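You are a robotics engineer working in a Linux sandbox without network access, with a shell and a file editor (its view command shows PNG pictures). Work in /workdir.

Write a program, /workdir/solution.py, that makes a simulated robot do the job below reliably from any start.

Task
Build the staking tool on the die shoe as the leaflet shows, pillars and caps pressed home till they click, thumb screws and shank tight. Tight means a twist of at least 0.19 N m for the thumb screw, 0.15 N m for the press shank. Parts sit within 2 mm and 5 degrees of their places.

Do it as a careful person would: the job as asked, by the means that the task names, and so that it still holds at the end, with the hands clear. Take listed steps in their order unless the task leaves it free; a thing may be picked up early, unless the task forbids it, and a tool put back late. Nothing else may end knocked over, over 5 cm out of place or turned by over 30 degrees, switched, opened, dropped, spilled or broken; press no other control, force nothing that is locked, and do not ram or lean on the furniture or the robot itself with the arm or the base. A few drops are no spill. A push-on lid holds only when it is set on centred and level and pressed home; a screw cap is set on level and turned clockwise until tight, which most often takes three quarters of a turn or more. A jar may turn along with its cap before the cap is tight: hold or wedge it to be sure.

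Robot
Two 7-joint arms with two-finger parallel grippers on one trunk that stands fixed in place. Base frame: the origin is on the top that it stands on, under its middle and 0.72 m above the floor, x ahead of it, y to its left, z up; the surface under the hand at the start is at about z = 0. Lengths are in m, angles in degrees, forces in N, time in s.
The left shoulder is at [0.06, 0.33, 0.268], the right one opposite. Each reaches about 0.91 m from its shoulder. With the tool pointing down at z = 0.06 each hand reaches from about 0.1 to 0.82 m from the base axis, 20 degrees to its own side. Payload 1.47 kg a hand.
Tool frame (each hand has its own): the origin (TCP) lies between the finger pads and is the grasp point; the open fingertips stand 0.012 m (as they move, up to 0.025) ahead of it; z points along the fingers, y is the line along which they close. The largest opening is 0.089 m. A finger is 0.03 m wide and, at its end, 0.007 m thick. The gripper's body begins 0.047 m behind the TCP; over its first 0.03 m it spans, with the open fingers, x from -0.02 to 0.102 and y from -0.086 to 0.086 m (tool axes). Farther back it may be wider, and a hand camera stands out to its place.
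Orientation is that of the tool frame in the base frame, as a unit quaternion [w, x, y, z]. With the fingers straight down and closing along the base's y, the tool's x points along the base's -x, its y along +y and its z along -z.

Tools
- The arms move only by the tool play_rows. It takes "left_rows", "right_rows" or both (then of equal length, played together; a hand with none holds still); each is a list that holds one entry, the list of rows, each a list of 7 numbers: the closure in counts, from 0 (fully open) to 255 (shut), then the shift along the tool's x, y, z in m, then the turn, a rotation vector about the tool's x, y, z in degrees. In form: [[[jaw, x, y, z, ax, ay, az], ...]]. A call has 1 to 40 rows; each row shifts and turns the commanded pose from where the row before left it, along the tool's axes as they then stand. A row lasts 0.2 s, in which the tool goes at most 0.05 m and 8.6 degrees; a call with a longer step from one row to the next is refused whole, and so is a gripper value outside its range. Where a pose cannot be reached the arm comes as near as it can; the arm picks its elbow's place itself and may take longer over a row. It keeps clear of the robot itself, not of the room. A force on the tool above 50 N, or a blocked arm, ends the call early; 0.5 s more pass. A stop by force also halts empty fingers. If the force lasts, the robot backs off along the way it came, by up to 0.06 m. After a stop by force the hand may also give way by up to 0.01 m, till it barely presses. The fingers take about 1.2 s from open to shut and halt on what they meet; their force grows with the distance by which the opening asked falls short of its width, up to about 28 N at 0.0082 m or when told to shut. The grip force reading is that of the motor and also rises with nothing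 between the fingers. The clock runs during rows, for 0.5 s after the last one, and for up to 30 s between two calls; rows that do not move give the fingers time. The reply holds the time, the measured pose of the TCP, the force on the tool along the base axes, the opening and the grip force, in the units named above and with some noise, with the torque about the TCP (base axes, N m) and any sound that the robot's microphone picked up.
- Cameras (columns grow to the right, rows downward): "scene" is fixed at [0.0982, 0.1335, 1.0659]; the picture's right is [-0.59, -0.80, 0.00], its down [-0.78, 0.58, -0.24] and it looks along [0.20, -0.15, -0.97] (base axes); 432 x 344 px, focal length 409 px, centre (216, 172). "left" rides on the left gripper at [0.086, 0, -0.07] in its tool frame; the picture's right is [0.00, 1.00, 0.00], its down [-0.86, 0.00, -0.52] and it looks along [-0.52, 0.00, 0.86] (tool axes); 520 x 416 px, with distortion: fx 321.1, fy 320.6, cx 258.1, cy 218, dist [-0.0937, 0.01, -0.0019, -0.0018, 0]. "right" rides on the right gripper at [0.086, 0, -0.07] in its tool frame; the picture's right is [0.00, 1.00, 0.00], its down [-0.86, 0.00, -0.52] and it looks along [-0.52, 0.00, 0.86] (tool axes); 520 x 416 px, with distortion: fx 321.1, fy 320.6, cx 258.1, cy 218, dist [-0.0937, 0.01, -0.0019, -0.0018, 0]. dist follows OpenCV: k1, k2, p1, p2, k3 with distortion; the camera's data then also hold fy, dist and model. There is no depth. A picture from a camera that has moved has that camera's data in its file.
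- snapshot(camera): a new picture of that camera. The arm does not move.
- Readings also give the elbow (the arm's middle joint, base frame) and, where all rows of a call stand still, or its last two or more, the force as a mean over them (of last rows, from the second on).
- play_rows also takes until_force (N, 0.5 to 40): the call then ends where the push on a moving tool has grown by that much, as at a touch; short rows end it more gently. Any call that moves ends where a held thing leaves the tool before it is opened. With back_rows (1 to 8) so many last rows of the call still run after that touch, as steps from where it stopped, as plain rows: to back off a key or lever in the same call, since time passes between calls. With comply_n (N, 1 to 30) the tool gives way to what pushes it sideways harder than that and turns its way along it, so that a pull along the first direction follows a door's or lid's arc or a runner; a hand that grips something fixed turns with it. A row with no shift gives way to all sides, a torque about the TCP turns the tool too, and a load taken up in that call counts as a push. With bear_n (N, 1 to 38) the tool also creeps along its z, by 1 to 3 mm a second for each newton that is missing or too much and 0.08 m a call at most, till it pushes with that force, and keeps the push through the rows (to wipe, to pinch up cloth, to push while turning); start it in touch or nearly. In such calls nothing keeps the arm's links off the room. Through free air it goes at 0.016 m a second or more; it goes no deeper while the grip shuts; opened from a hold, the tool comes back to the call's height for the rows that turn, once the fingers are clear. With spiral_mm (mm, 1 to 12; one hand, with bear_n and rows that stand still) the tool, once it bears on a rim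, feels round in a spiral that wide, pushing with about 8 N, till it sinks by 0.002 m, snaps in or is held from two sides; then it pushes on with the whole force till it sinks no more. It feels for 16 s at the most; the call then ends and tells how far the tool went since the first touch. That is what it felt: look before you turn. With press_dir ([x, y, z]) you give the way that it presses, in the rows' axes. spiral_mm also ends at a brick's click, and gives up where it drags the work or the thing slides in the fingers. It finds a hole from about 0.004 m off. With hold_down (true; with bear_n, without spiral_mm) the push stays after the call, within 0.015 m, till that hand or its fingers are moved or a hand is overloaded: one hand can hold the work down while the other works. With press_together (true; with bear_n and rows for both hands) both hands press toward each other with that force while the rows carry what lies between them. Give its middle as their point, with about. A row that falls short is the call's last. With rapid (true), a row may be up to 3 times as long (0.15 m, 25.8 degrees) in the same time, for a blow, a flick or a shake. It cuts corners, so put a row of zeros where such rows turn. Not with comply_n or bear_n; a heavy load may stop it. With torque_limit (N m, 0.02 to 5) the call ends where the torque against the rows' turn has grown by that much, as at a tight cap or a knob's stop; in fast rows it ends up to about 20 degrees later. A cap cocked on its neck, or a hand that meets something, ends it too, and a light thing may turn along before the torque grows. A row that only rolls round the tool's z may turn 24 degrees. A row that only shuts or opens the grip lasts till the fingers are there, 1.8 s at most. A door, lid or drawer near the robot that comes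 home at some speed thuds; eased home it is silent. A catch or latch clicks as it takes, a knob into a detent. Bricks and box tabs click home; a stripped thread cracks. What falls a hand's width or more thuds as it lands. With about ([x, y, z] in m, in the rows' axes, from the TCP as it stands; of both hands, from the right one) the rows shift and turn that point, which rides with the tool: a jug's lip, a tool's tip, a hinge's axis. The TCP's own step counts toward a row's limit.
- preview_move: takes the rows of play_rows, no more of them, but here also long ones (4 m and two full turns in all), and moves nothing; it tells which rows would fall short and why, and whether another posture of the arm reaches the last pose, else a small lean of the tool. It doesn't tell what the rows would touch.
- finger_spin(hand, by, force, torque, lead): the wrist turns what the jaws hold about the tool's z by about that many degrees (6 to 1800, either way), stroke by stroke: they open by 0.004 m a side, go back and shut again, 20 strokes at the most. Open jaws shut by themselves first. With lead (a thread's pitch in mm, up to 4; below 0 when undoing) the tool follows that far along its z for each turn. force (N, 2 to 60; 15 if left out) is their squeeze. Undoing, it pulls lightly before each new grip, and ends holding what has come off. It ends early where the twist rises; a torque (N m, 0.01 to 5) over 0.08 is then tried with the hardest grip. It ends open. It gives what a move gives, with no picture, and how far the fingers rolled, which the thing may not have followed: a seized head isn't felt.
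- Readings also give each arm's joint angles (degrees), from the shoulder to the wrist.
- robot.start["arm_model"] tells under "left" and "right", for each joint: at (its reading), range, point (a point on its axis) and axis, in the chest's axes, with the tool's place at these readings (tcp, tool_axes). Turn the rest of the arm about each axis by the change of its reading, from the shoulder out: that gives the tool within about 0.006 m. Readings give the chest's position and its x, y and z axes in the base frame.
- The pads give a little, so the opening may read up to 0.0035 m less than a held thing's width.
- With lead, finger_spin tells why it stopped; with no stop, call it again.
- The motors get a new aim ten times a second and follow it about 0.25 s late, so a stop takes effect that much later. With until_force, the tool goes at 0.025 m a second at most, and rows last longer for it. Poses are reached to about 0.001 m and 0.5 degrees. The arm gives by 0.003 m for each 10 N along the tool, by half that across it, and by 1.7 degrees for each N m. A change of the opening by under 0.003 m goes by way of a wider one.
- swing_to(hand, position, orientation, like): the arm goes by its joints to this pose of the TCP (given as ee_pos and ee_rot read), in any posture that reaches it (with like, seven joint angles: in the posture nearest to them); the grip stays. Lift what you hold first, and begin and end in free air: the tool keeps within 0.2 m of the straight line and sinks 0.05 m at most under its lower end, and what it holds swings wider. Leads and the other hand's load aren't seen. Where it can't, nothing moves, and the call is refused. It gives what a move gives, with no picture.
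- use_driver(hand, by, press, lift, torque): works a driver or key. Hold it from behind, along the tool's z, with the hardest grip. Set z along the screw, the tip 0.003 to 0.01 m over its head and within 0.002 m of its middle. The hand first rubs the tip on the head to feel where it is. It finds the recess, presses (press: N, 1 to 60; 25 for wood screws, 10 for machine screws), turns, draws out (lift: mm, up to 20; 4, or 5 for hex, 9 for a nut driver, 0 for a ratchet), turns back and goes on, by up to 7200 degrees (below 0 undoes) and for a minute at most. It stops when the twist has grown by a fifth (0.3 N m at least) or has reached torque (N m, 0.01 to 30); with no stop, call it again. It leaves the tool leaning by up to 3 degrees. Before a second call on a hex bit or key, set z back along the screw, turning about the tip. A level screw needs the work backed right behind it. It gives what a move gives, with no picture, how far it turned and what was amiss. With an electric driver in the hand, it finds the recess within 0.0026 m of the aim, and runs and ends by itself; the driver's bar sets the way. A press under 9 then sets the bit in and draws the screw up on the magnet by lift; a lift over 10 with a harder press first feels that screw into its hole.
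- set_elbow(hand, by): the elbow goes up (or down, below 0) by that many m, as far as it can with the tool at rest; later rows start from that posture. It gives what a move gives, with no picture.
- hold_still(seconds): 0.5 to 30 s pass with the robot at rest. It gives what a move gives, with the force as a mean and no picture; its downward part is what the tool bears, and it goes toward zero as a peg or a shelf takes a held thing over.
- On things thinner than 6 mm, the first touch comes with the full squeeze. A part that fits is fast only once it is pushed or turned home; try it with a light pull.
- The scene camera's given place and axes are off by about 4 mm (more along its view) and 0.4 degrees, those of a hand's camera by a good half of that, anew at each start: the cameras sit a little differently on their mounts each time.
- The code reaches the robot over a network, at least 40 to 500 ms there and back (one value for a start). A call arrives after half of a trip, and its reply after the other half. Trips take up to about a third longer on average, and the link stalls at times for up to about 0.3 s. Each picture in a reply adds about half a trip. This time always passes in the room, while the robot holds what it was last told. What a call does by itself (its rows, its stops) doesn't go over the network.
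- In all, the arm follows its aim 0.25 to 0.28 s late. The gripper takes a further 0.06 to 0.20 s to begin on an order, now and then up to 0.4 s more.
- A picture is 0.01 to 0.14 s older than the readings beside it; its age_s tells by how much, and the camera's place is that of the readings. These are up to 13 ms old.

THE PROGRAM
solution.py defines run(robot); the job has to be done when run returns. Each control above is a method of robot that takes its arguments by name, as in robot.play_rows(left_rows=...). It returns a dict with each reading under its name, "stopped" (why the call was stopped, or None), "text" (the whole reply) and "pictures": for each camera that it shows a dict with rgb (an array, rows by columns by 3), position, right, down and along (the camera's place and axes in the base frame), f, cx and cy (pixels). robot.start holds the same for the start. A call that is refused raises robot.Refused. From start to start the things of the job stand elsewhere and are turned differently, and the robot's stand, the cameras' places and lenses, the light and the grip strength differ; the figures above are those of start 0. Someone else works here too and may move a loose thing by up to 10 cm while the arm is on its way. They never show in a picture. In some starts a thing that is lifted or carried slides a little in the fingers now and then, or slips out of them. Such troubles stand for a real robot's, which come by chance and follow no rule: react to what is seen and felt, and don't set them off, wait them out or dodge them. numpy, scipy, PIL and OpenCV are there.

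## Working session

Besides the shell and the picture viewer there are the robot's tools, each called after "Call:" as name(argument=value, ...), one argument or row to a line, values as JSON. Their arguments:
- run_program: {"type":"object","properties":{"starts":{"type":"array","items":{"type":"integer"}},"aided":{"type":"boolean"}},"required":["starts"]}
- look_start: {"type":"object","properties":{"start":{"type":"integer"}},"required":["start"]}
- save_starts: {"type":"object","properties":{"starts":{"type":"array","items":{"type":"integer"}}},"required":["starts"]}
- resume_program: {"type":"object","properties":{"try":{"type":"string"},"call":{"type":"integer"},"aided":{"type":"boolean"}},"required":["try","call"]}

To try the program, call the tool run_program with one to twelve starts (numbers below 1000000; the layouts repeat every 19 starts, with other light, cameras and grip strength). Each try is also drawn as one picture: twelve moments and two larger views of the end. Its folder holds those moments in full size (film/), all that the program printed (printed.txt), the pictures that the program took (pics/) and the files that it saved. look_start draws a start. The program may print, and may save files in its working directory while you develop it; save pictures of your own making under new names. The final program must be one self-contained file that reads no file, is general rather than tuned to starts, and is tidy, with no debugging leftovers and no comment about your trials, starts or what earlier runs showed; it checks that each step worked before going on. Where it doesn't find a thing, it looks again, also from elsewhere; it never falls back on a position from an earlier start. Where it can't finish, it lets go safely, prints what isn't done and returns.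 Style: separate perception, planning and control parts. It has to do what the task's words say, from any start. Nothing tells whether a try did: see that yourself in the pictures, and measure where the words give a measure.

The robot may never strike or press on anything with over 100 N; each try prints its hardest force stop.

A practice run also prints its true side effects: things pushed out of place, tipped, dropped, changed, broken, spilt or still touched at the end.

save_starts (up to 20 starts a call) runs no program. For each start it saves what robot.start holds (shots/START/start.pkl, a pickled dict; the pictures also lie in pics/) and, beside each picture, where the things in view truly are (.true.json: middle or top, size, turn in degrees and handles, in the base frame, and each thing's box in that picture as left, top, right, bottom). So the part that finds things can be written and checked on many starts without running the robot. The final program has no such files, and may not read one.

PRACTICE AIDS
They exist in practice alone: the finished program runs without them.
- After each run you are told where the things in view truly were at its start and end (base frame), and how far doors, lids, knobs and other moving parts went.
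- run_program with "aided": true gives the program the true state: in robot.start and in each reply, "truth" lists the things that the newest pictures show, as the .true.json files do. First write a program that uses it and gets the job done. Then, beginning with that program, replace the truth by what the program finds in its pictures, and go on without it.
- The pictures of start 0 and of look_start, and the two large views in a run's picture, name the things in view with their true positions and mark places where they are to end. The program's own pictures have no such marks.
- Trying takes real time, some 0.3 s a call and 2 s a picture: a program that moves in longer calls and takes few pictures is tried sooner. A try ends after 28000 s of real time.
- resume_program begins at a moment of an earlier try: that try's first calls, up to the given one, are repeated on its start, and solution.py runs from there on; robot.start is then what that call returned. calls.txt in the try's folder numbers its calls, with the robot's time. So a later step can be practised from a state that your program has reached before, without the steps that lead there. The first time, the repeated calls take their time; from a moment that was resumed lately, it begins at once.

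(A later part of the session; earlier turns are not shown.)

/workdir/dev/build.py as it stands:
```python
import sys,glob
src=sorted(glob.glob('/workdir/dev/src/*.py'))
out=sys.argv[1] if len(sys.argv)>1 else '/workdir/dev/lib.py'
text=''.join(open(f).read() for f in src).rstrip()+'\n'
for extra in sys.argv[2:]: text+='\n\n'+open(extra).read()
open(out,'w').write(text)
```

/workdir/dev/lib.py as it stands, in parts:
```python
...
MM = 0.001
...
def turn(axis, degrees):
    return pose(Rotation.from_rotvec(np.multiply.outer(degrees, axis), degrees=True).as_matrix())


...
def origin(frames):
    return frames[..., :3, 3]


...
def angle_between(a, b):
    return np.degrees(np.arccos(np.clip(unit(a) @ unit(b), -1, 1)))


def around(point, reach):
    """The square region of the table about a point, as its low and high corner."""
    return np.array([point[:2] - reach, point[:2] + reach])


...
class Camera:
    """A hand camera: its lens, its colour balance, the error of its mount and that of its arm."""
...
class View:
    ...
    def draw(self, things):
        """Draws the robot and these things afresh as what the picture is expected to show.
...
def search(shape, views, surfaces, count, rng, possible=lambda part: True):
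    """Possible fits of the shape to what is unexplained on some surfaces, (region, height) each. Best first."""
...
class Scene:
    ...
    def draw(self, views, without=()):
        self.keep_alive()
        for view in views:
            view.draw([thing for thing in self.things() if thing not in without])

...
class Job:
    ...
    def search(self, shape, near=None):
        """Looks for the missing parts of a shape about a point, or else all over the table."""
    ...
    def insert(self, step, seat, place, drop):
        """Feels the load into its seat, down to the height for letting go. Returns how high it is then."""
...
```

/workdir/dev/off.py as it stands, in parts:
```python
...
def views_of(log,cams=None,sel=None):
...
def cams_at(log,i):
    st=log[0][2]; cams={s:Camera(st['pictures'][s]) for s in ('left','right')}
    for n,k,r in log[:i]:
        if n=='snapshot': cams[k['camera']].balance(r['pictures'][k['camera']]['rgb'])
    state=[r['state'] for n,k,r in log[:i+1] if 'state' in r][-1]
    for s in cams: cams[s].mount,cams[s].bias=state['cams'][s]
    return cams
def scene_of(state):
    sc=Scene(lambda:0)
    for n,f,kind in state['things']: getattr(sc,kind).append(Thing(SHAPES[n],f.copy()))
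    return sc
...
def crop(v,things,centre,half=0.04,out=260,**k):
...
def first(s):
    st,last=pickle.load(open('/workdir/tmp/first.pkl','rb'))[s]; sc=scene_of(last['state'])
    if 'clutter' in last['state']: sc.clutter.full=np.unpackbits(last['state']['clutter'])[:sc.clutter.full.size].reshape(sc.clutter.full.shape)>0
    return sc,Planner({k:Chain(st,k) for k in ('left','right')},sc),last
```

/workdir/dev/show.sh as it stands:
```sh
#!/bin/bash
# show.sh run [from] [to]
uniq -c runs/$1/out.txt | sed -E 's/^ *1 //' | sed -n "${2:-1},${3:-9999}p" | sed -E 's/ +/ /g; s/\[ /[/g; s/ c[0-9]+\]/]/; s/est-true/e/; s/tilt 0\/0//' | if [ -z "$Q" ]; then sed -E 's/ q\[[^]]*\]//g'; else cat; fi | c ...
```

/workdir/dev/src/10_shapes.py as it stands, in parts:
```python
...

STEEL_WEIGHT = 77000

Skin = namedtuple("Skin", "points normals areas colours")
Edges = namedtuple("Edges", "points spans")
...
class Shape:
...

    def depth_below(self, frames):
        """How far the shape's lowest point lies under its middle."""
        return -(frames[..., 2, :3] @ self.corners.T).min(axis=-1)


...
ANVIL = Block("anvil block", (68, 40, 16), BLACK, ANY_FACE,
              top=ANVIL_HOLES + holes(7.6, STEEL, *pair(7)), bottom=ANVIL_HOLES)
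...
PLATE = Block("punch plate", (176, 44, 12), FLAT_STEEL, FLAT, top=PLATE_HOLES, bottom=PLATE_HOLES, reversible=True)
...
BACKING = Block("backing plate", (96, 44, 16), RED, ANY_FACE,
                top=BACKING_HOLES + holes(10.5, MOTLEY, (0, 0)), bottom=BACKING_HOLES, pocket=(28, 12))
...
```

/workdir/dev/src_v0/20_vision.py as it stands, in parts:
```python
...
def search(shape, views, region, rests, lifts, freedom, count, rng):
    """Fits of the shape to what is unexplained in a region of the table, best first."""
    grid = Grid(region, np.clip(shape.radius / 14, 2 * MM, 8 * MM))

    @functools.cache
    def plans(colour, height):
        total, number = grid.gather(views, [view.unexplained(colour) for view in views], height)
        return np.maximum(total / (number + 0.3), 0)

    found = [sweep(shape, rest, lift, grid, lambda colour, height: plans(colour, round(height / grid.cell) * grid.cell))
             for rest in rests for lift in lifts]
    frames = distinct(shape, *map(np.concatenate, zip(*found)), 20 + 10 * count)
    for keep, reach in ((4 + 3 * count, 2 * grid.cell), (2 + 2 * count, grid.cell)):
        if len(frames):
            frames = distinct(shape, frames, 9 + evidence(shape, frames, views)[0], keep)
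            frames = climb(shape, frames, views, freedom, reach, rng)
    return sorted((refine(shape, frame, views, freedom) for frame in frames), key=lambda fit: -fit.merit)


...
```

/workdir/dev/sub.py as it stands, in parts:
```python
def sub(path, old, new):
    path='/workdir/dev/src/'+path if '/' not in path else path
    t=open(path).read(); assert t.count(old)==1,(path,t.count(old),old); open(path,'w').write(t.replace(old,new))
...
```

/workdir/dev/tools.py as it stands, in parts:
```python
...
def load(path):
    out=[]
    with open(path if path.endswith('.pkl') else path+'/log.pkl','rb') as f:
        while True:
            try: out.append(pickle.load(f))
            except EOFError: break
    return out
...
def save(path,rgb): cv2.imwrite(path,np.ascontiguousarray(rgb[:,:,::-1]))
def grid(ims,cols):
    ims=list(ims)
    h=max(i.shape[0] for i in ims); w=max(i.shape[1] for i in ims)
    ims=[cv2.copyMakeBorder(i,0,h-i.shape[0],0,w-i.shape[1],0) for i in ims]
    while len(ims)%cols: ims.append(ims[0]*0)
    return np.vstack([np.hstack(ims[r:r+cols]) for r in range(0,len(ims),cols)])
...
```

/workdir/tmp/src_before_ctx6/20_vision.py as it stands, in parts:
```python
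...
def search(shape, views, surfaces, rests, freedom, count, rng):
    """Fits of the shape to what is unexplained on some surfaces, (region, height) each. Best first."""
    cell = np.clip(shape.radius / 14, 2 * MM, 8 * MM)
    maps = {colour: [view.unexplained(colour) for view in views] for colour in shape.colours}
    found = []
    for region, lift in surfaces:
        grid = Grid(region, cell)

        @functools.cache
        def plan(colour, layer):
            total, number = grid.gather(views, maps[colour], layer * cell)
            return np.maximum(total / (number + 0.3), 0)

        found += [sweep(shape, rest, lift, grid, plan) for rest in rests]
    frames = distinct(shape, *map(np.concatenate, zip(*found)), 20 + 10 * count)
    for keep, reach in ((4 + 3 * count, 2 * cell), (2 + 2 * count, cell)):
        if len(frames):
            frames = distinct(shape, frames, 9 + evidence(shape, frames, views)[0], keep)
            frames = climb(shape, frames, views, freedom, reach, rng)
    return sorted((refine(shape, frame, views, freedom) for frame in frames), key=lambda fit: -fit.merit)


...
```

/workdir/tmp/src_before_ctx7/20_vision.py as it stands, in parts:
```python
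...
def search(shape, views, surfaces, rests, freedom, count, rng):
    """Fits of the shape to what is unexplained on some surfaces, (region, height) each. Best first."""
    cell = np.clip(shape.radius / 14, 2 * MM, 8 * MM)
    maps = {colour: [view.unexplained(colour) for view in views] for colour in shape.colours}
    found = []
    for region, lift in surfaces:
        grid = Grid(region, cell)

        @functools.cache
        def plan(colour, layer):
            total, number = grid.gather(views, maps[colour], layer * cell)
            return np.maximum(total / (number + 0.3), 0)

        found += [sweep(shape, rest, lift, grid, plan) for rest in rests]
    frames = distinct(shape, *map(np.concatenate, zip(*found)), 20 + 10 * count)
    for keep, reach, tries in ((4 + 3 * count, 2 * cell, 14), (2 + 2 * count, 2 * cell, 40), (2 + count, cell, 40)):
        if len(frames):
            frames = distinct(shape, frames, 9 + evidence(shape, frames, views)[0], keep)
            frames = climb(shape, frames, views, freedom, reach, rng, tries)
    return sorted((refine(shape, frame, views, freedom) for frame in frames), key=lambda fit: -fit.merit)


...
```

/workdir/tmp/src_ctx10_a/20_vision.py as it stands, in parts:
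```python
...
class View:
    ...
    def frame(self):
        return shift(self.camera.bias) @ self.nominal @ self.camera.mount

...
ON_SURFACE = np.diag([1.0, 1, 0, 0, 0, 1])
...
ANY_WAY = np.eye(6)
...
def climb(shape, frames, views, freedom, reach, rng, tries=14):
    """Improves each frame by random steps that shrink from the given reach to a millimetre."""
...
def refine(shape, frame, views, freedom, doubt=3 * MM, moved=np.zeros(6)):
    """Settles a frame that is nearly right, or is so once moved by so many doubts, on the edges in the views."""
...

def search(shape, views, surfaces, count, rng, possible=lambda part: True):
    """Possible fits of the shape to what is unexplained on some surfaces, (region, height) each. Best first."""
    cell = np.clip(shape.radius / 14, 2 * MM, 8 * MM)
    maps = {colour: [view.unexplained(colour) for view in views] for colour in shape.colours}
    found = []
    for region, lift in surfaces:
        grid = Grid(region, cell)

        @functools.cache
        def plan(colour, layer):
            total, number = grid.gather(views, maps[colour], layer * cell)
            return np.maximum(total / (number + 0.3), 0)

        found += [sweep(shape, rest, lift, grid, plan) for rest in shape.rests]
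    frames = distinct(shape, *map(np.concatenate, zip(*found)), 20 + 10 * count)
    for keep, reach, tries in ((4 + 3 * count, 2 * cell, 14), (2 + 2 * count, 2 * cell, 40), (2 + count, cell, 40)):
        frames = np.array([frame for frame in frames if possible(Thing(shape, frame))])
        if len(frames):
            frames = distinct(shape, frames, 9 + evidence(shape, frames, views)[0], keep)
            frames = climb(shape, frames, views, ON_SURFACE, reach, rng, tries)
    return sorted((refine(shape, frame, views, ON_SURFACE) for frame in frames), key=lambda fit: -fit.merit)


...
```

```bash
cd /workdir && for s in 39 43 60 64; do echo == $s; W=190 dev/show.sh 033_start$s 4 | grep -v "track\|push\|settle" | cut -c1-200 | head -40; done; ls -la runs/033*/log.pkl
```

```text
== 39
[86 166s] calibrate leaflet[562 120 133] t61 leaflet[608 977 133] t61 rack[368 450 10] t0 shoe[318 200 10] t0[array([-0.2, 0.6, 1.5, 0.1, 0.1, -0.2, -0.1, -0.1, -0.4]), array([-0.2, -0.2, 1.
[86 166s] take_stock 24 views: plate[379 35 8] t0 plate[505 -200 6] t0 spring[303 34 24] t0 spring[174 -8 24] t0 block[406 -64 8] t0 screw[376 253 20] t0 screw[429 234 20] t0 post[204 448 29
[91 193s] relocate plate[379 35 8] t0 moved 0.3 e [-0.1 0.3 0. ] 
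[91 193s] transfer cost 4.2 grip c3.2 tip[3.7 1.5] drop0.0 | l c0.1 lean30 op58 | l c0.8 lean60 op58
[99 212s] pick opening 44.0 of 44.0
[117 244s] relocate plate[260 -140 48] t90 moved 0.3 e [0. -0.3 0. ] tilt 90/90
[117 244s] TRUE [([0.26, -0.14, 0.048], 90, 45.0)]
[117 244s] STANDING face agrees 0.999946999023716
[117 244s] transfer NONE
[117 244s] transfer NONE
[117 244s] transfer NONE
Traceback (most recent call last):
 File "solution.py", line 2449, in experiment
 if n == 2: _upend(job, BACKING); _right(job, BACKING)
 ~~~~~~^^^^^^^^^^^^^^
 File "solution.py", line 2400, in _upend
 job.move_aside(part, plan); break
 ~~~~~~~~~~~~~~^^^^^^^^^^^^
 File "solution.py", line 2052, in move_aside
 self.pick(part, plan)
 ~~~~~~~~~^^^^^^^^^^^^
 File "solution.py", line 2308, in g
 r = f(*a, **k)
 File "solution.py", line 1984, in pick
 arm = self.cell.descend(plan.pick)
 ^^^^^^^^^
AttributeError: 'NoneType' object has no attribute 'pick'
[117 244s] finished 2
[117 244s] end; rss MB 441
== 43
[89 145s] calibrate leaflet[554 151 133] t61 leaflet[557 931 133] t61 rack[318 401 10] t0 shoe[268 151 10] t0[array([-0.1, 2.1, -0.5, 0.1, 0.1, 0.2, -0.2, -0. , -0.6]), array([-2.2, 2. , 0.3
[90 160s] take_stock 24 views: plate[137 130 8] t0 plate[368 -107 6] t0 spring[283 -20 24] t0 spring[115 -58 24] t0 block[286 -342 8] t0 screw[179 299 20] t0 screw[268 269 9] t72 post[193 50
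[106 192s] relocate plate[137 130 8] t0 moved 0.3 e [-0.2 0.5 0. ] 
[106 192s] transfer cost 4.6 grip c3.2 tip[3.7 1.5] drop0.0 | l c0.6 lean30 op58 | l c0.8 lean60 op58
[122 226s] pick opening 43.9 of 44.0
[148 276s] relocate plate[480 -260 48] t90 moved 0.4 e [0.4 0.8 0. ] tilt 90/90
[148 276s] TRUE [([0.48, -0.261, 0.048], 90, 135.0)]
[148 276s] STANDING face agrees 0.9999997157923113
[148 276s] transfer cost 5.4 grip c3.7 tip[10.8 -7.6] drop0.0 | r c0.4 lean30 op58 | r c1.1 lean60 op58
[156 295s] pick opening 43.8 of 44.0
[166 311s] FORGOTTEN backing plate
[174 323s] take_stock 3 views: plate[420 -360 8] t180
[174 323s] TRUE [([0.42, -0.361, 0.008], 180, 75.0)]
[178 330s] relocate plate[420 -360 8] t180 moved 0.1 e [-0. 0.7 0. ] tilt 180/180
[178 330s] TRUE [([0.42, -0.361, 0.008], 180, 75.0)]
 2 [178 330s] transfer NONE
[178 330s] transfer cost 4.1 grip c3.2 tip[-3.7 -1.5] drop0.0 | r c0.1 lean30 op58 | r c0.8 lean60 op58
Trouble with the backing plate: it is no longer between the fingers
[191 350s] relocate plate[508 -355 8] t180 moved 88.4 e [0.2 0.2 0.1] tilt 180/180
[195 356s] relocate plate[508 -355 8] t180 moved 0.2 e [0.2 0.4 0.1] tilt 180/180
[195 356s] TRUE [([0.508, -0.355, 0.008], 180, 75.0)]
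 2 [195 356s] transfer NONE
[195 356s] transfer cost 4.1 grip c3.3 tip[6.9 -4.4] drop0.0 | r c0.5 lean45 op58 | r c0.4 lean45 op58
[204 375s] pick opening 44.0 of 44.0
[221 402s] relocate plate[400 -280 48] t90 moved 0.1 e [0.1 1.1 0. ] tilt 90/90
[221 402s] TRUE [([0.4, -0.281, 0.048], 90, 120.0)]
[221 402s] transfer cost 4.7 grip c3.3 tip[3.4 2.1] drop-0.0 | r c0.9 lean60 op58 | r c0.6 lean30 op58
[221 402s] transfer cost 0.8 grip c0.1 tip[-37.3 0. ] drop-0.0 | r c0.6 lean0 op58 | r c0.1 lean0 op58
[230 424s] pick opening 43.9 of 44.0
[247 449s] relocate plate[480 -359 8] t0 moved 0.5 e [0. 0.5 0.1] 
[247 449s] TRUE [([0.48, -0.36, 0.008], 0, 60.0)]
[247 449s] UPRIGHT
[247 449s] finished 2
[247 449s] end; rss MB 522
== 60
[89 129s] calibrate leaflet[502 151 133] t61 leaflet[507 907 133] t61 rack[267 401 10] t0 shoe[218 151 10] t0[array([0.6, -1.5, -3.4, -0.1, 0.3, 0.1, -0.2, -0.1, -0.5]), array([1.2, -0.8, 1.
[90 146s] take_stock 24 views: plate[96 83 8] t0 plate[408 -176 6] t0 spring[368 -15 24] t0 spring[258 -218 24] t0 block[346 174 8] t0 screw[65 167 20] t0 screw[386 345 20] t0 post[143 164 2
[104 171s] relocate block[346 174 8] t0 moved 0.1 e [-0.4 0.5 0. ] 
[104 171s] transfer cost 8.7 grip c3.5 tip[11.4 4.3] drop0.0 | r c3.8 lean30 op54 | r c1.2 lean60 op54
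[111 189s] pick opening 40.2 of 40.0
[130 221s] relocate block[480 -359 34] t90 moved 1.3 e [-0.4 0.3 0. ] tilt 90/90
[130 221s] TRUE [([0.48, -0.359, 0.034], 90, -178.0)]
[130 221s] STANDING face agrees 0.9999961015828313
[130 221s] transfer cost 14.3 grip c4.7 tip[-9.4 7.7] drop9.6 | r c8.4 lean60 op54 | r c1.0 lean30 op54
[138 240s] pick opening 40.0 of 40.0
[148 256s] FORGOTTEN anvil block
[164 282s] take_stock 3 views: block[259 -360 8] t180
[164 282s] TRUE [([0.26, -0.36, 0.008], 180, -180.0)]
[170 294s] relocate block[260 -360 8] t180 moved 0.4 e [-0.2 0.2 0.1] tilt 180/180
[170 294s] TRUE [([0.26, -0.36, 0.008], 180, -180.0)]
 2 [170 294s] transfer NONE
[170 294s] transfer cost 5.3 grip c3.0 tip[-3.7 -1.5] drop0.0 | r c1.0 lean30 op54 | r c1.1 lean60 op54
[188 330s] pick opening 39.9 of 40.0
[206 357s] relocate block[460 -359 34] t90 moved 0.6 e [0. 0.6 0. ] tilt 90/90
[206 357s] TRUE [([0.46, -0.36, 0.034], 90, 12.0)]
[206 357s] transfer cost 13.6 grip c4.7 tip[-9.4 -7.7] drop9.7 | r c7.9 lean60 op54 | r c1.0 lean30 op54
[206 357s] transfer cost 6.0 grip c1.0 tip[-24.1 2.3] drop-0.0 | r c0.0 lean15 op54 | r c4.9 lean15 op54
[214 384s] pick opening 40.1 of 40.0
[230 404s] relocate block[259 -359 34] t90 moved 1.7 e [-0.2 0.2 0. ] tilt 90/90
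[230 404s] TRUE [([0.259, -0.359, 0.034], 90, -119.0)]
[230 404s] transfer cost 4.9 grip c4.1 tip[0.2 5.5] drop0.0 | r c0.0 lean45 op54 | r c0.8 lean45 op54
[230 404s] transfer cost 6.1 grip c1.0 tip[-24.1 2.3] drop-0.0 | r c5.0 lean15 op54 | r c0.1 lean15 op54
[237 425s] pick opening 40.1 of 40.0
[256 451s] relocate block[480 -360 8] t0 moved 0.2 e [-0.2 0.9 0. ] 
[256 451s] TRUE [([0.48, -0.361, 0.008], 0, -90.0)]
[256 451s] UPRIGHT
[256 451s] finished 3
[256 451s] end; rss MB 484
== 64
[89 160s] calibrate leaflet[606 45 133] t61 leaflet[604 826 133] t61 rack[368 300 10] t0 shoe[318 50 10] t0[array([2. , 1.6, 3.8, 0. , 0.2, 0.1, -0. , 0.2, -0.1]), array([-3. , 0.1, -1.7, 0.
[90 177s] take_stock 24 views: plate[387 -158 8] t0 plate[339 -354 6] t0 spring[296 -150 24] t0 spring[474 -149 24] t0 block[214 -10 8] t0 screw[243 280 20] t0 screw[508 439 20] t0 post[237 
[94 186s] relocate block[214 -9 8] t0 moved 0.3 e [-0. 0.5 0. ] 
[94 186s] transfer cost 5.5 grip c3.0 tip[3.7 1.5] drop0.0 | r c0.0 lean30 op54 | r c2.2 lean60 op54
[110 222s] pick opening 40.2 of 40.0
[135 268s] relocate block[240 -260 34] t90 moved 0.5 e [-0.3 0.5 0. ] tilt 90/90
[135 268s] TRUE [([0.24, -0.261, 0.034], 90, -118.0)]
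[135 268s] STANDING face agrees 0.9999993291874052
[135 268s] transfer cost 5.4 grip c3.4 tip[6.9 -7.5] drop0.0 | l c0.6 lean30 op54 | l c1.5 lean60 op54
[143 288s] pick opening 40.0 of 40.0
[154 309s] FORGOTTEN anvil block
[173 344s] take_stock 3 views: block[481 -380 8] t180
[173 344s] TRUE []
[177 351s] relocate block[481 -380 8] t180 moved 0.2 
[177 351s] TRUE []
 2 [177 351s] transfer NONE
[177 351s] transfer cost 5.1 grip c3.3 tip[8.7 -6.5] drop0.0 | l c1.0 lean60 op54 | l c0.6 lean30 op54
[194 394s] pick opening 40.2 of 40.0
[211 419s] relocate block[241 -259 34] t90 moved 1.1 e [0. 0.5 0. ] tilt 90/90
[211 419s] TRUE [([0.241, -0.26, 0.034], 90, 30.0)]
[211 419s] transfer NONE
[211 419s] transfer NONE
[211 419s] transfer cost 7.2 grip c1.0 tip[-24.1 -2.3] drop0.0 | r c5.9 lean15 op54 | r c0.1 lean15 op54
[226 460s] pick opening 40.0 of 40.0
[242 488s] relocate block[480 -379 34] t90 moved 0.9 e [-0.4 0.7 0. ] tilt 90/90
[242 488s] TRUE [([0.48, -0.38, 0.034], 90, 135.0)]
[242 488s] transfer cost 5.9 grip c3.3 tip[11. 7.5] drop-0.0 | r c0.3 lean30 op54 | r c2.3 lean60 op54
[242 488s] transfer cost 7.1 grip c1.0 tip[-24.1 -2.3] drop0.0 | r c0.0 lean15 op54 | r c6.1 lean15 op54
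[250 513s] pick opening 39.9 of 40.0
[275 561s] relocate block[239 -259 8] t0 moved 1.4 e [-0. -0.1 0. ] 
[275 561s] TRUE [([0.239, -0.259, 0.008], 0, -45.0)]
[275 561s] UPRIGHT
[275 561s] finished 3
[275 561s] end; rss MB 438
-rw-r--r-- 1 agent agent 123343819 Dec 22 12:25 runs/033_start104/log.pkl
-rw-r--r-- 1 agent agent  26864730 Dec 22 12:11 runs/033_start39/log.pkl
-rw-r--r-- 1 agent agent  41509888 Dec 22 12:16 runs/033_start43/log.pkl
-rw-r--r-- 1 agent agent  40825097 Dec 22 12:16 runs/033_start60/log.pkl
-rw-r--r-- 1 agent agent  40849874 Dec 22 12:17 runs/033_start64/log.pkl
-rw-r--r-- 1 agent agent  89609788 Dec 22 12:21 runs/033_start80/log.pkl
```

```bash
cd /workdir && for s in 80 104; do echo == $s; W=190 dev/show.sh 033_start$s 5 | grep -v "track\|push\|settle" | cut -c1-170 | head -60; done
```

```text
== 80
[98 161s] calibrate leaflet[557 118 133] t61 leaflet[592 861 133] t61 rack[319 350 10] t0 shoe[269 99 10] t0[array([0.9, -1.1, 0.2, -0.1, 0.1, -0.2, 0.1, 0. , -0.1]), arr
[99 178s] take_stock 24 views: plate[197 -309 8] t0 plate[366 -86 6] t0 spring[430 111 24] t0 spring[233 -65 24] t0 block[121 76 8] t0 screw[136 191 20] t0 screw[209 308 
[103 185s] relocate plate[366 -86 6] t0 moved 0.3 e [0.9 -0.2 0.2] 
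[103 185s] transfer cost 0.5 grip c0.2 tip[0. -3.4] drop-0.0 | l c0.1 lean0 op58 | l c0.1 lean0 op58
[111 202s] pick opening 44.0 of 44.0
[120 215s] FORGOTTEN punch plate
[128 226s] take_stock 3 views: plate[376 50 6] t0
[128 226s] TRUE [([0.375, 0.05, 0.018], 8, 180.0)]
[132 234s] relocate plate[376 51 6] t0 moved 0.3 e [0.5 0.7 -11.8] tilt 0/8
[132 234s] TRUE [([0.375, 0.05, 0.018], 8, 180.0)]
[132 234s] UPRIGHT
[137 241s] relocate plate[197 -309 8] t0 moved 0.4 e [0.1 -0.9 0. ] 
[137 241s] transfer cost 3.8 grip c2.2 tip[7.9 2.3] drop3.0 | l c0.5 lean30 op58 | l c1.1 lean30 op58
[144 256s] pick opening 44.0 of 44.0
[154 274s] FORGOTTEN backing plate
[173 306s] take_stock 3 views: 
[173 306s] TRUE [([0.212, 0.148, 0.021], 42, 90.0)]
[223 383s] take_stock 18 views: 
[269 454s] take_stock 18 views: 
[317 530s] take_stock 18 views: 
Traceback (most recent call last):
 File "solution.py", line 2453, in experiment
 try: _lean(job, shape, endwise); _right(job, shape)
 ~~~~~~^^^^^^^^^^^^
 File "solution.py", line 2431, in _right
 part = job.locate(shape); _truth(job, shape)
 File "solution.py", line 1978, in locate
 raise Unfinished(f"no {shape.name} is to be found")
<run_path>.Unfinished: no backing plate is to be found
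[328 555s] relocate block[122 76 8] t0 moved 0.4 e [0.8 -0.7 0. ] 
[328 555s] transfer cost 1.1 grip c0.1 tip[0. -2.8] drop0.0 | r c0.5 lean0 op54 | r c0.3 lean0 op54
[336 570s] pick opening 39.9 of 40.0
[345 582s] FORGOTTEN anvil block
[353 594s] take_stock 3 views: block[198 47 8] t180
[353 594s] TRUE [([0.197, 0.05, 0.019], 20, 0.0)]
[357 600s] relocate block[199 52 13] t174 moved 7.2 e [2.1 1.8 -5.8] tilt 174/20
[357 600s] TRUE [([0.197, 0.05, 0.019], 20, 0.0)]
 2 [357 600s] transfer NONE
[357 600s] transfer cost 3.9 grip c2.8 tip[-6.2 -1.3] drop0.0 | r c0.1 lean24 op54 | r c1.0 lean60 op54
[365 617s] pick opening 39.9 of 40.0
[383 642s] relocate block[350 -62 8] t180 moved 47.4 e [0.4 -0.5 0. ] tilt 180/180
[387 647s] relocate block[350 -62 8] t180 moved 0.5 e [-0. -0.8 0.1] tilt 180/180
[387 647s] TRUE [([0.35, -0.061, 0.008], 180, 105.0)]
 2 [387 647s] transfer NONE
[387 647s] transfer cost 4.1 grip c3.0 tip[-3.7 -1.5] drop0.0 | r c0.1 lean30 op54 | r c1.0 lean60 op54
[396 665s] pick opening 39.9 of 40.0
[415 692s] relocate block[400 -199 34] t90 moved 0.7 e [0.1 -0.3 0. ] tilt 90/90
[415 692s] TRUE [([0.4, -0.199, 0.034], 90, -111.0)]
[415 692s] transfer cost 4.1 grip c3.0 tip[3.4 2.1] drop-0.0 | r c0.7 lean60 op54 | r c0.4 lean30 op54
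[415 692s] transfer cost 0.9 grip c0.1 tip[-23.2 0. ] drop0.0 | r c0.3 lean0 op54 | r c0.4 lean0 op54
[423 708s] pick opening 40.1 of 40.0
[440 734s] relocate block[420 -320 8] t0 moved 0.6 e [0.4 -0.4 0.1] 
[440 734s] TRUE [([0.42, -0.32, 0.008], 0, -90.0)]
[440 734s] UPRIGHT
[440 734s] finished 4
[440 734s] end; rss MB 464
== 104
[90 133s] calibrate leaflet[596 24 133] t61 leaflet[606 707 133] t61 rack[369 200 10] t0 shoe[318 -50 10] t0[array([-2. , 0.9, -3.1, 0. , 0.2, -0.1, 0.2, -0. , -0.6]), ar
[91 148s] take_stock 24 views: plate[243 -486 8] t0 plate[442 -339 6] t0 spring[173 -315 24] t0 spring[317 -394 24] t0 block[188 -114 8] t0 screw[238 49 20] t0 screw[406 
[103 171s] relocate plate[442 -339 6] t0 moved 0.2 e [0.2 0.3 0.2] 
[103 171s] transfer cost 2.8 grip c1.7 tip[4. 0.4] drop3.0 | r c0.1 lean15 op58 | r c0.9 lean15 op58
[112 189s] pick opening 44.0 of 44.0
[122 204s] FORGOTTEN punch plate
[139 229s] take_stock 3 views: 
[139 229s] TRUE [([0.263, -0.1, 0.019], 42, 90.0)]
[186 291s] take_stock 18 views: 
[232 349s] take_stock 18 views: 
[277 408s] take_stock 18 views: 
Traceback (most recent call last):
 File "solution.py", line 2453, in experiment
 try: _lean(job, shape, endwise); _right(job, shape)
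 ~~~~~~^^^^^^^^^^^^
 File "solution.py", line 2431, in _right
 part = job.locate(shape); _truth(job, shape)
 File "solution.py", line 1978, in locate
 raise Unfinished(f"no {shape.name} is to be found")
<run_path>.Unfinished: no punch plate is to be found
[281 416s] relocate plate[243 -486 8] t0 moved 0.2 e [0.8 -0.2 0. ] 
[281 416s] transfer cost 5.9 grip c2.2 tip[7.9 2.3] drop0.0 | r c3.2 lean30 op58 | r c0.3 lean30 op58
[288 430s] pick opening 44.0 of 44.0
[299 446s] FORGOTTEN backing plate
[315 470s] take_stock 3 views: plate[316 -181 8] t0
[315 470s] TRUE [([0.319, -0.181, 0.019], 14, 90.0)]
[319 476s] relocate plate[315 -181 8] t0 moved 1.1 e [-4.4 0.2 -10.9] tilt 0/14
[319 476s] TRUE [([0.319, -0.181, 0.019], 14, 90.0)]
[319 476s] UPRIGHT
[323 482s] relocate block[188 -114 8] t0 moved 0.2 e [0.2 -0.6 0.1] 
[323 482s] transfer cost 5.8 grip c2.0 tip[-12. 2.8] drop3.0 | l c0.5 lean0 op54 | l c3.3 lean0 op54
[332 501s] pick opening 40.2 of 40.0
Trouble with the anvil block: it met something on its way down
[359 545s] relocate block[400 -280 8] t0 moved 0.4 e [0.4 -0.1 0. ] 
[359 545s] transfer cost 6.6 grip c2.0 tip[-12. 2.8] drop3.0 | l c1.0 lean0 op54 | l c3.6 lean0 op54
Trouble with the anvil block: it is no longer between the fingers
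[389 598s] relocate block[442 -210 8] t0 moved 81.4 e [0.3 -0.4 0.1] 
[393 602s] relocate block[443 -210 8] t0 moved 0.4 e [0.5 -0. 0. ] 
[393 602s] transfer cost 5.2 grip c1.3 tip[6. 2.8] drop3.0 | l c0.3 lean0 op54 | l c3.6 lean0 op54
[408 637s] pick opening 40.0 of 40.0
[417 648s] FORGOTTEN anvil block
[425 658s] take_stock 3 views: 
[425 658s] TRUE [([0.318, -0.153, 0.043], 13, 0.0)]
[472 723s] take_stock 18 views: 
[518 784s] take_stock 18 views: 
[564 843s] take_stock 18 views: 
Traceback (most recent call last):
 File "solution.py", line 2453, in experiment
 try: _lean(job, shape, endwise); _right(job, shape)
 ~~~~~~^^^^^^^^^^^^
 File "solution.py", line 2431, in _right
 part = job.locate(shape); _truth(job, shape)
 File "solution.py", line 1978, in locate
 raise Unfinished(f"no {shape.name} is to be found")
<run_path>.Unfinished: no anvil block is to be found
[564 843s] finished 5
[564 843s] end; rss MB 466
```

```bash
cd /workdir && export OMP_NUM_THREADS=1 OPENBLAS_NUM_THREADS=1 && cat > tmp/k1.py <<'EOF'
# extract the views of the askew cases into a small file
import sys; sys.path.insert(0,'dev')
from off import *
cases={'033_start80':[128,132,173,353,357],'033_start104':[139,315,319,425]}
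out={}
for run,ends in cases.items():
    log=load('runs/'+run)
    snaps=[i for i,e in enumerate(log) if e[0]=='snapshot']
    for e in ends:
        n=2 if e in (132,357,319) else 3
        sel=[i for i in snaps if i<=e][-n:]
        small=[(a,b,{k:v for k,v in r.items() if k!='pictures' or i in sel or i==0}) if a!='snapshot' or i in sel else ('x',b,{}) for i,(a,b,r) in enumerate(log[:e+1])]
        cams=cams_at(log,e)
        out[run,e]=(small,sel,{s:(c.mount,c.bias,c.mat_colours) for s,c in cams.items()})
pickle.dump(out,open('tmp/askew.pkl','wb'))
EOF
python tmp/k1.py; ls -la tmp/askew.pkl; cat > tmp/kk.py <<'EOF'
import sys; sys.path.insert(0,'dev')
from off import *
def cases(path='tmp/askew.pkl'):
    for key,(log,sel,cs) in pickle.load(open(path,'rb')).items():
        cams={s:Camera(log[0][2]['pictures'][s]) for s in cs}
        for s in cs: cams[s].mount,cams[s].bias,cams[s].mat_colours=cs[s]
        views,_=views_of(log,cams,sel)
        yield key,views,scene_of(views[-1].state)
EOF
cat > tmp/k2.py <<'EOF'
import sys; sys.path.insert(0,'tmp')
from kk import *
names={128:PLATE,132:PLATE,173:BACKING,353:ANVIL,357:ANVIL,139:PLATE,315:BACKING,319:BACKING,425:ANVIL}
ims=[]
for (run,e),views,sc in cases():
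    shape=names[e]; t=[t for v in views for t in v.truth if t['name']==shape.name][0]
    ims.append(crop(views[0],[],t['centre'],half=0.1,out=300))
    sc.loose=[p for p in sc.loose if p.shape is not shape]; sc.draw(views)
    fits=search(shape,views,[(around(np.array(t['centre']),0.2),0)],1,sc.rng,sc._possible)
    print(e,shape.name,t['tilt'],[(round(f.merit,2),round(f.quality,2),((origin(f.frame)-t['centre'])*1000).round().tolist()) for f in fits])
save('tmp/x.png',grid(ims,5))
EOF
python tmp/k2.py
```

```text
-rw-r--r-- 1 agent agent 23243425 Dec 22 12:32 tmp/askew.pkl
128 punch plate 8 [(np.float64(1.48), np.float64(0.53), [0.0, 0.0, -12.0]), (np.float64(-2.08), np.float64(-0.3), [57.0, 70.0, -12.0]), (np.float64(-2.18), np.float64(-0.31), [37.0, 62.0, -12.0])]
132 punch plate 8 [(np.float64(0.8), np.float64(0.44), [0.0, 1.0, -12.0]), (np.float64(-0.3), np.float64(-0.14), [-204.0, 97.0, -12.0]), (np.float64(-1.37), np.float64(-0.31), [57.0, 34.0, -12.0])]
173 backing plate 42 [(np.float64(0.31), np.float64(0.25), [0.0, -0.0, 1.0]), (np.float64(-0.03), np.float64(-0.09), [-186.0, 10.0, 27.0]), (np.float64(-0.29), np.float64(-0.53), [-190.0, -2.0, 27.0])]
353 anvil block 20 [(np.float64(1.07), np.float64(0.51), [0.0, -3.0, -11.0]), (np.float64(0.92), np.float64(0.43), [2.0, -3.0, -11.0]), (np.float64(-0.17), np.float64(0.04), [149.0, 98.0, 1.0])]
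357 anvil block 20 [(np.float64(0.54), np.float64(0.42), [1.0, 1.0, -11.0]), (np.float64(0.28), np.float64(0.27), [1.0, -2.0, -11.0]), (np.float64(-0.34), np.float64(-0.04), [4.0, -4.0, 1.0])]
139 punch plate 42 [(np.float64(-0.85), np.float64(-0.24), [-32.0, 14.0, -13.0]), (np.float64(-0.99), np.float64(-0.09), [-3.0, -8.0, -13.0])]
315 backing plate 14 [(np.float64(1.37), np.float64(0.56), [-5.0, -0.0, -11.0]), (np.float64(1.34), np.float64(0.52), [-5.0, -0.0, -11.0]), (np.float64(-0.37), np.float64(0.03), [-4.0, -1.0, 3.0])]
319 backing plate 14 [(np.float64(0.71), np.float64(0.43), [5.0, -0.0, -11.0]), (np.float64(0.7), np.float64(0.44), [5.0, -1.0, -11.0]), (np.float64(-0.21), np.float64(0.05), [-4.0, 0.0, 3.0])]
425 anvil block 13 [(np.float64(-0.42), np.float64(-0.2), [71.0, 146.0, -9.0]), (np.float64(-0.57), np.float64(-0.06), [10.0, -1.0, -9.0]), (np.float64(-0.76), np.float64(-0.12), [27.0, -3.0, -23.0])]
```

View /workdir/tmp/x.png

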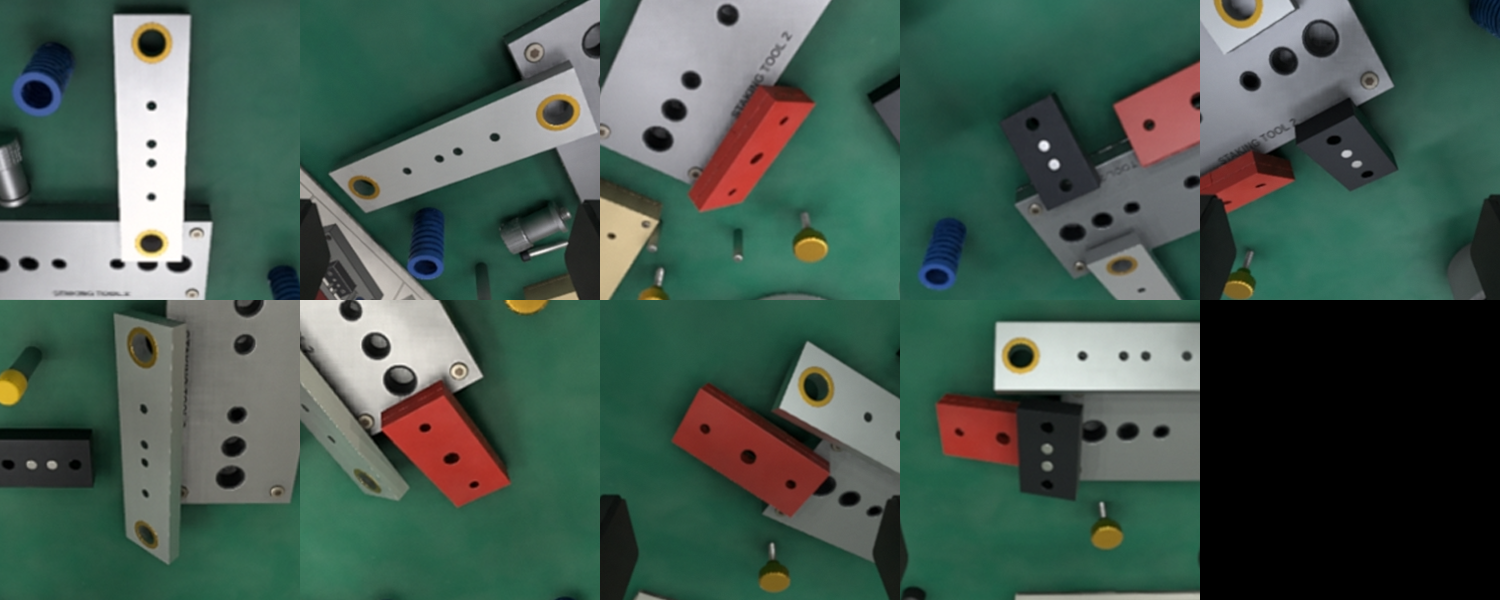

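```bash
cd /workdir && export OMP_NUM_THREADS=1 OPENBLAS_NUM_THREADS=1 && cat > tmp/ed.py <<'EOF'
import sys; sys.path.insert(0,'/workdir/dev')
from sub import *
sub('10_shapes.py','''    def depth_below(self, frames):''','''    def leans(self):
        """How it lies with one end, or a flat shape also with one side, up on a ledge."""
        ends = np.degrees(np.arcsin(np.minimum(1.2 * LEDGE / self.size, 0.67)))
        if isinstance(self, Turned):
            return turn(Y, 90 + np.array([-1, 1]) * ends[2])
        return turn(np.array([Y, -Y, X, -X]) * ends[[0, 0, 1, 1], None], 1)

    def depth_below(self, frames):''')
sub('10_shapes.py','STEEL_WEIGHT = 77000\n','STEEL_WEIGHT = 77000\nLEDGE = 20 * MM\n')
sub('20_vision.py','''def search(shape, views, surfaces, count, rng, possible=lambda part: True):
    """Possible fits of the shape to what is unexplained on some surfaces, (region, height) each. Best first."""
''','''def search(shape, views, surfaces, count, rng, possible=lambda part: True, askew=False):
    """Possible fits of the shape to what is unexplained on some surfaces, (region, height) each. Best first.

    It is taken to rest flat on them, unless it may be askew.
    """
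    rests, freedom = ([*shape.leans(), *shape.rests], ANY_WAY) if askew else (shape.rests, ON_SURFACE)
''')
sub('20_vision.py','for rest in shape.rests]\n    frames = distinct','for rest in rests]\n    frames = distinct')
sub('20_vision.py','climb(shape, frames, views, ON_SURFACE, reach, rng, tries)','climb(shape, frames, views, freedom, reach, rng, tries)')
sub('20_vision.py','sorted((refine(shape, frame, views, ON_SURFACE) for frame in frames)','sorted((refine(shape, frame, views, freedom) for frame in frames)')
EOF
python tmp/ed.py && python dev/build.py && cat > tmp/k2.py <<'EOF'
import sys; sys.path.insert(0,'tmp')
from kk import *
names={128:PLATE,132:PLATE,173:BACKING,353:ANVIL,357:ANVIL,139:PLATE,315:BACKING,319:BACKING,425:ANVIL}
for (run,e),views,sc in cases():
    shape=names[e]; t=[t for v in views for t in v.truth if t['name']==shape.name][0]
    sc.loose=[p for p in sc.loose if p.shape is not shape]; sc.draw(views)
    for rep in range(2):
        t0=time.time(); reg=around(np.array(t['centre']),0.2)
        fits=search(shape,views,[(reg,0),(reg,0.02)],1,sc.rng,sc._possible,True)
        print(e,shape.name,t['tilt'],'%.1fs'%(time.time()-t0),['m%.2f q%.2f %s t%.0f'%(f.merit,f.quality,((origin(f.frame)-t['centre'])*1000).round(),angle_between(f.frame[:3,2],Z)) for f in fits])
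EOF
python tmp/k2.py
```

```text
128 punch plate 8 1.0s ['m4.15 q0.98 [ 0. -1. -0.] t8', 'm4.14 q0.98 [ 0. -1.  0.] t8', 'm-0.10 q0.12 [64. -1.  1.] t5']
128 punch plate 8 1.0s ['m4.18 q0.98 [ 0. -1. -0.] t8', 'm4.15 q0.98 [ 0. -1. -0.] t8', 'm0.31 q0.23 [54. -1. -5.] t8']
132 punch plate 8 0.9s ['m2.20 q0.82 [ 0. -2.  2.] t9', 'm-0.09 q0.04 [-24. 168.   7.] t21', 'm-0.16 q0.07 [60. -2.  6.] t37']
132 punch plate 8 0.9s ['m2.82 q0.98 [ 0. -1.  0.] t8', 'm-0.11 q0.02 [-16. 152.  18.] t22', 'm-0.23 q0.07 [42.  1. -9.] t37']
173 backing plate 42 0.9s ['m3.11 q1.02 [ 0. -0. -0.] t41', 'm1.38 q0.66 [  2.   0. -10.] t23', 'm0.39 q0.28 [ 1. -1.  2.] t89']
173 backing plate 42 0.9s ['m3.17 q1.03 [ 0. -0. -0.] t41', 'm1.01 q0.43 [-2. -0.  2.] t8', 'm0.69 q0.36 [-3. -1. -2.] t96']
353 anvil block 20 1.4s ['m2.95 q0.91 [ 1. -0.  0.] t20', 'm2.95 q0.91 [ 1. -0.  0.] t20', 'm1.42 q0.55 [ 2. -2. -6.] t173']
353 anvil block 20 1.4s ['m2.96 q0.91 [ 1. -0.  0.] t20', 'm2.95 q0.91 [ 1. -0.  0.] t20', 'm2.68 q0.89 [ 1. -0.  0.] t160']
357 anvil block 20 1.3s ['m2.04 q0.94 [ 1. -0.  0.] t20', 'm1.86 q0.92 [ 1. -0.  0.] t160', 'm1.85 q0.92 [ 1. -0.  0.] t160']
357 anvil block 20 1.3s ['m2.05 q0.94 [ 1. -0.  0.] t20', 'm2.04 q0.94 [ 1. -0.  0.] t20', 'm1.86 q0.92 [ 1. -0.  0.] t160']
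139 punch plate 42 1.1s ['m2.72 q0.90 [0. 0. 0.] t41', 'm-0.51 q-0.43 [ 50. 111. -30.] t15', 'm-0.55 q-0.12 [-34.   5. -27.] t10']
139 punch plate 42 1.1s ['m0.58 q0.29 [ 3. -1. -5.] t24', 'm0.38 q0.74 [ 76.  48. -39.] t9', 'm-0.73 q-0.24 [-32.  11. -20.] t8']
315 backing plate 14 0.9s ['m3.58 q1.07 [-0.  0. -0.] t14', 'm3.36 q0.96 [-0.  0. -0.] t166', 'm0.00 q0.00 [179. 166.  37.] t81']
315 backing plate 14 0.9s ['m3.58 q1.07 [-0.  0. -0.] t14', 'm3.35 q0.96 [-0.  0. -0.] t166', 'm0.84 q0.38 [ 3.  1. -5.] t18']
319 backing plate 14 0.8s ['m2.49 q1.08 [0. 0. 1.] t14', 'm2.33 q0.97 [0. 0. 1.] t166', 'm-0.43 q-0.04 [-21. -25.  -8.] t15']
319 backing plate 14 0.8s ['m2.49 q1.08 [0. 0. 1.] t14', 'm1.90 q0.82 [-0.  0.  2.] t168', 'm1.25 q0.63 [ 0.  1. -0.] t16']
425 anvil block 13 1.4s ['m0.32 q0.23 [14. -2. -8.] t174', 'm0.18 q0.19 [-2. -1. -2.] t10', 'm-0.07 q0.13 [13. -1. -5.] t17']
425 anvil block 13 1.4s ['m1.78 q0.59 [ 0.  0. -1.] t13', 'm0.28 q0.22 [14. -2. -8.] t174', 'm-0.05 q0.13 [ 15.  -3. -17.] t13']
```

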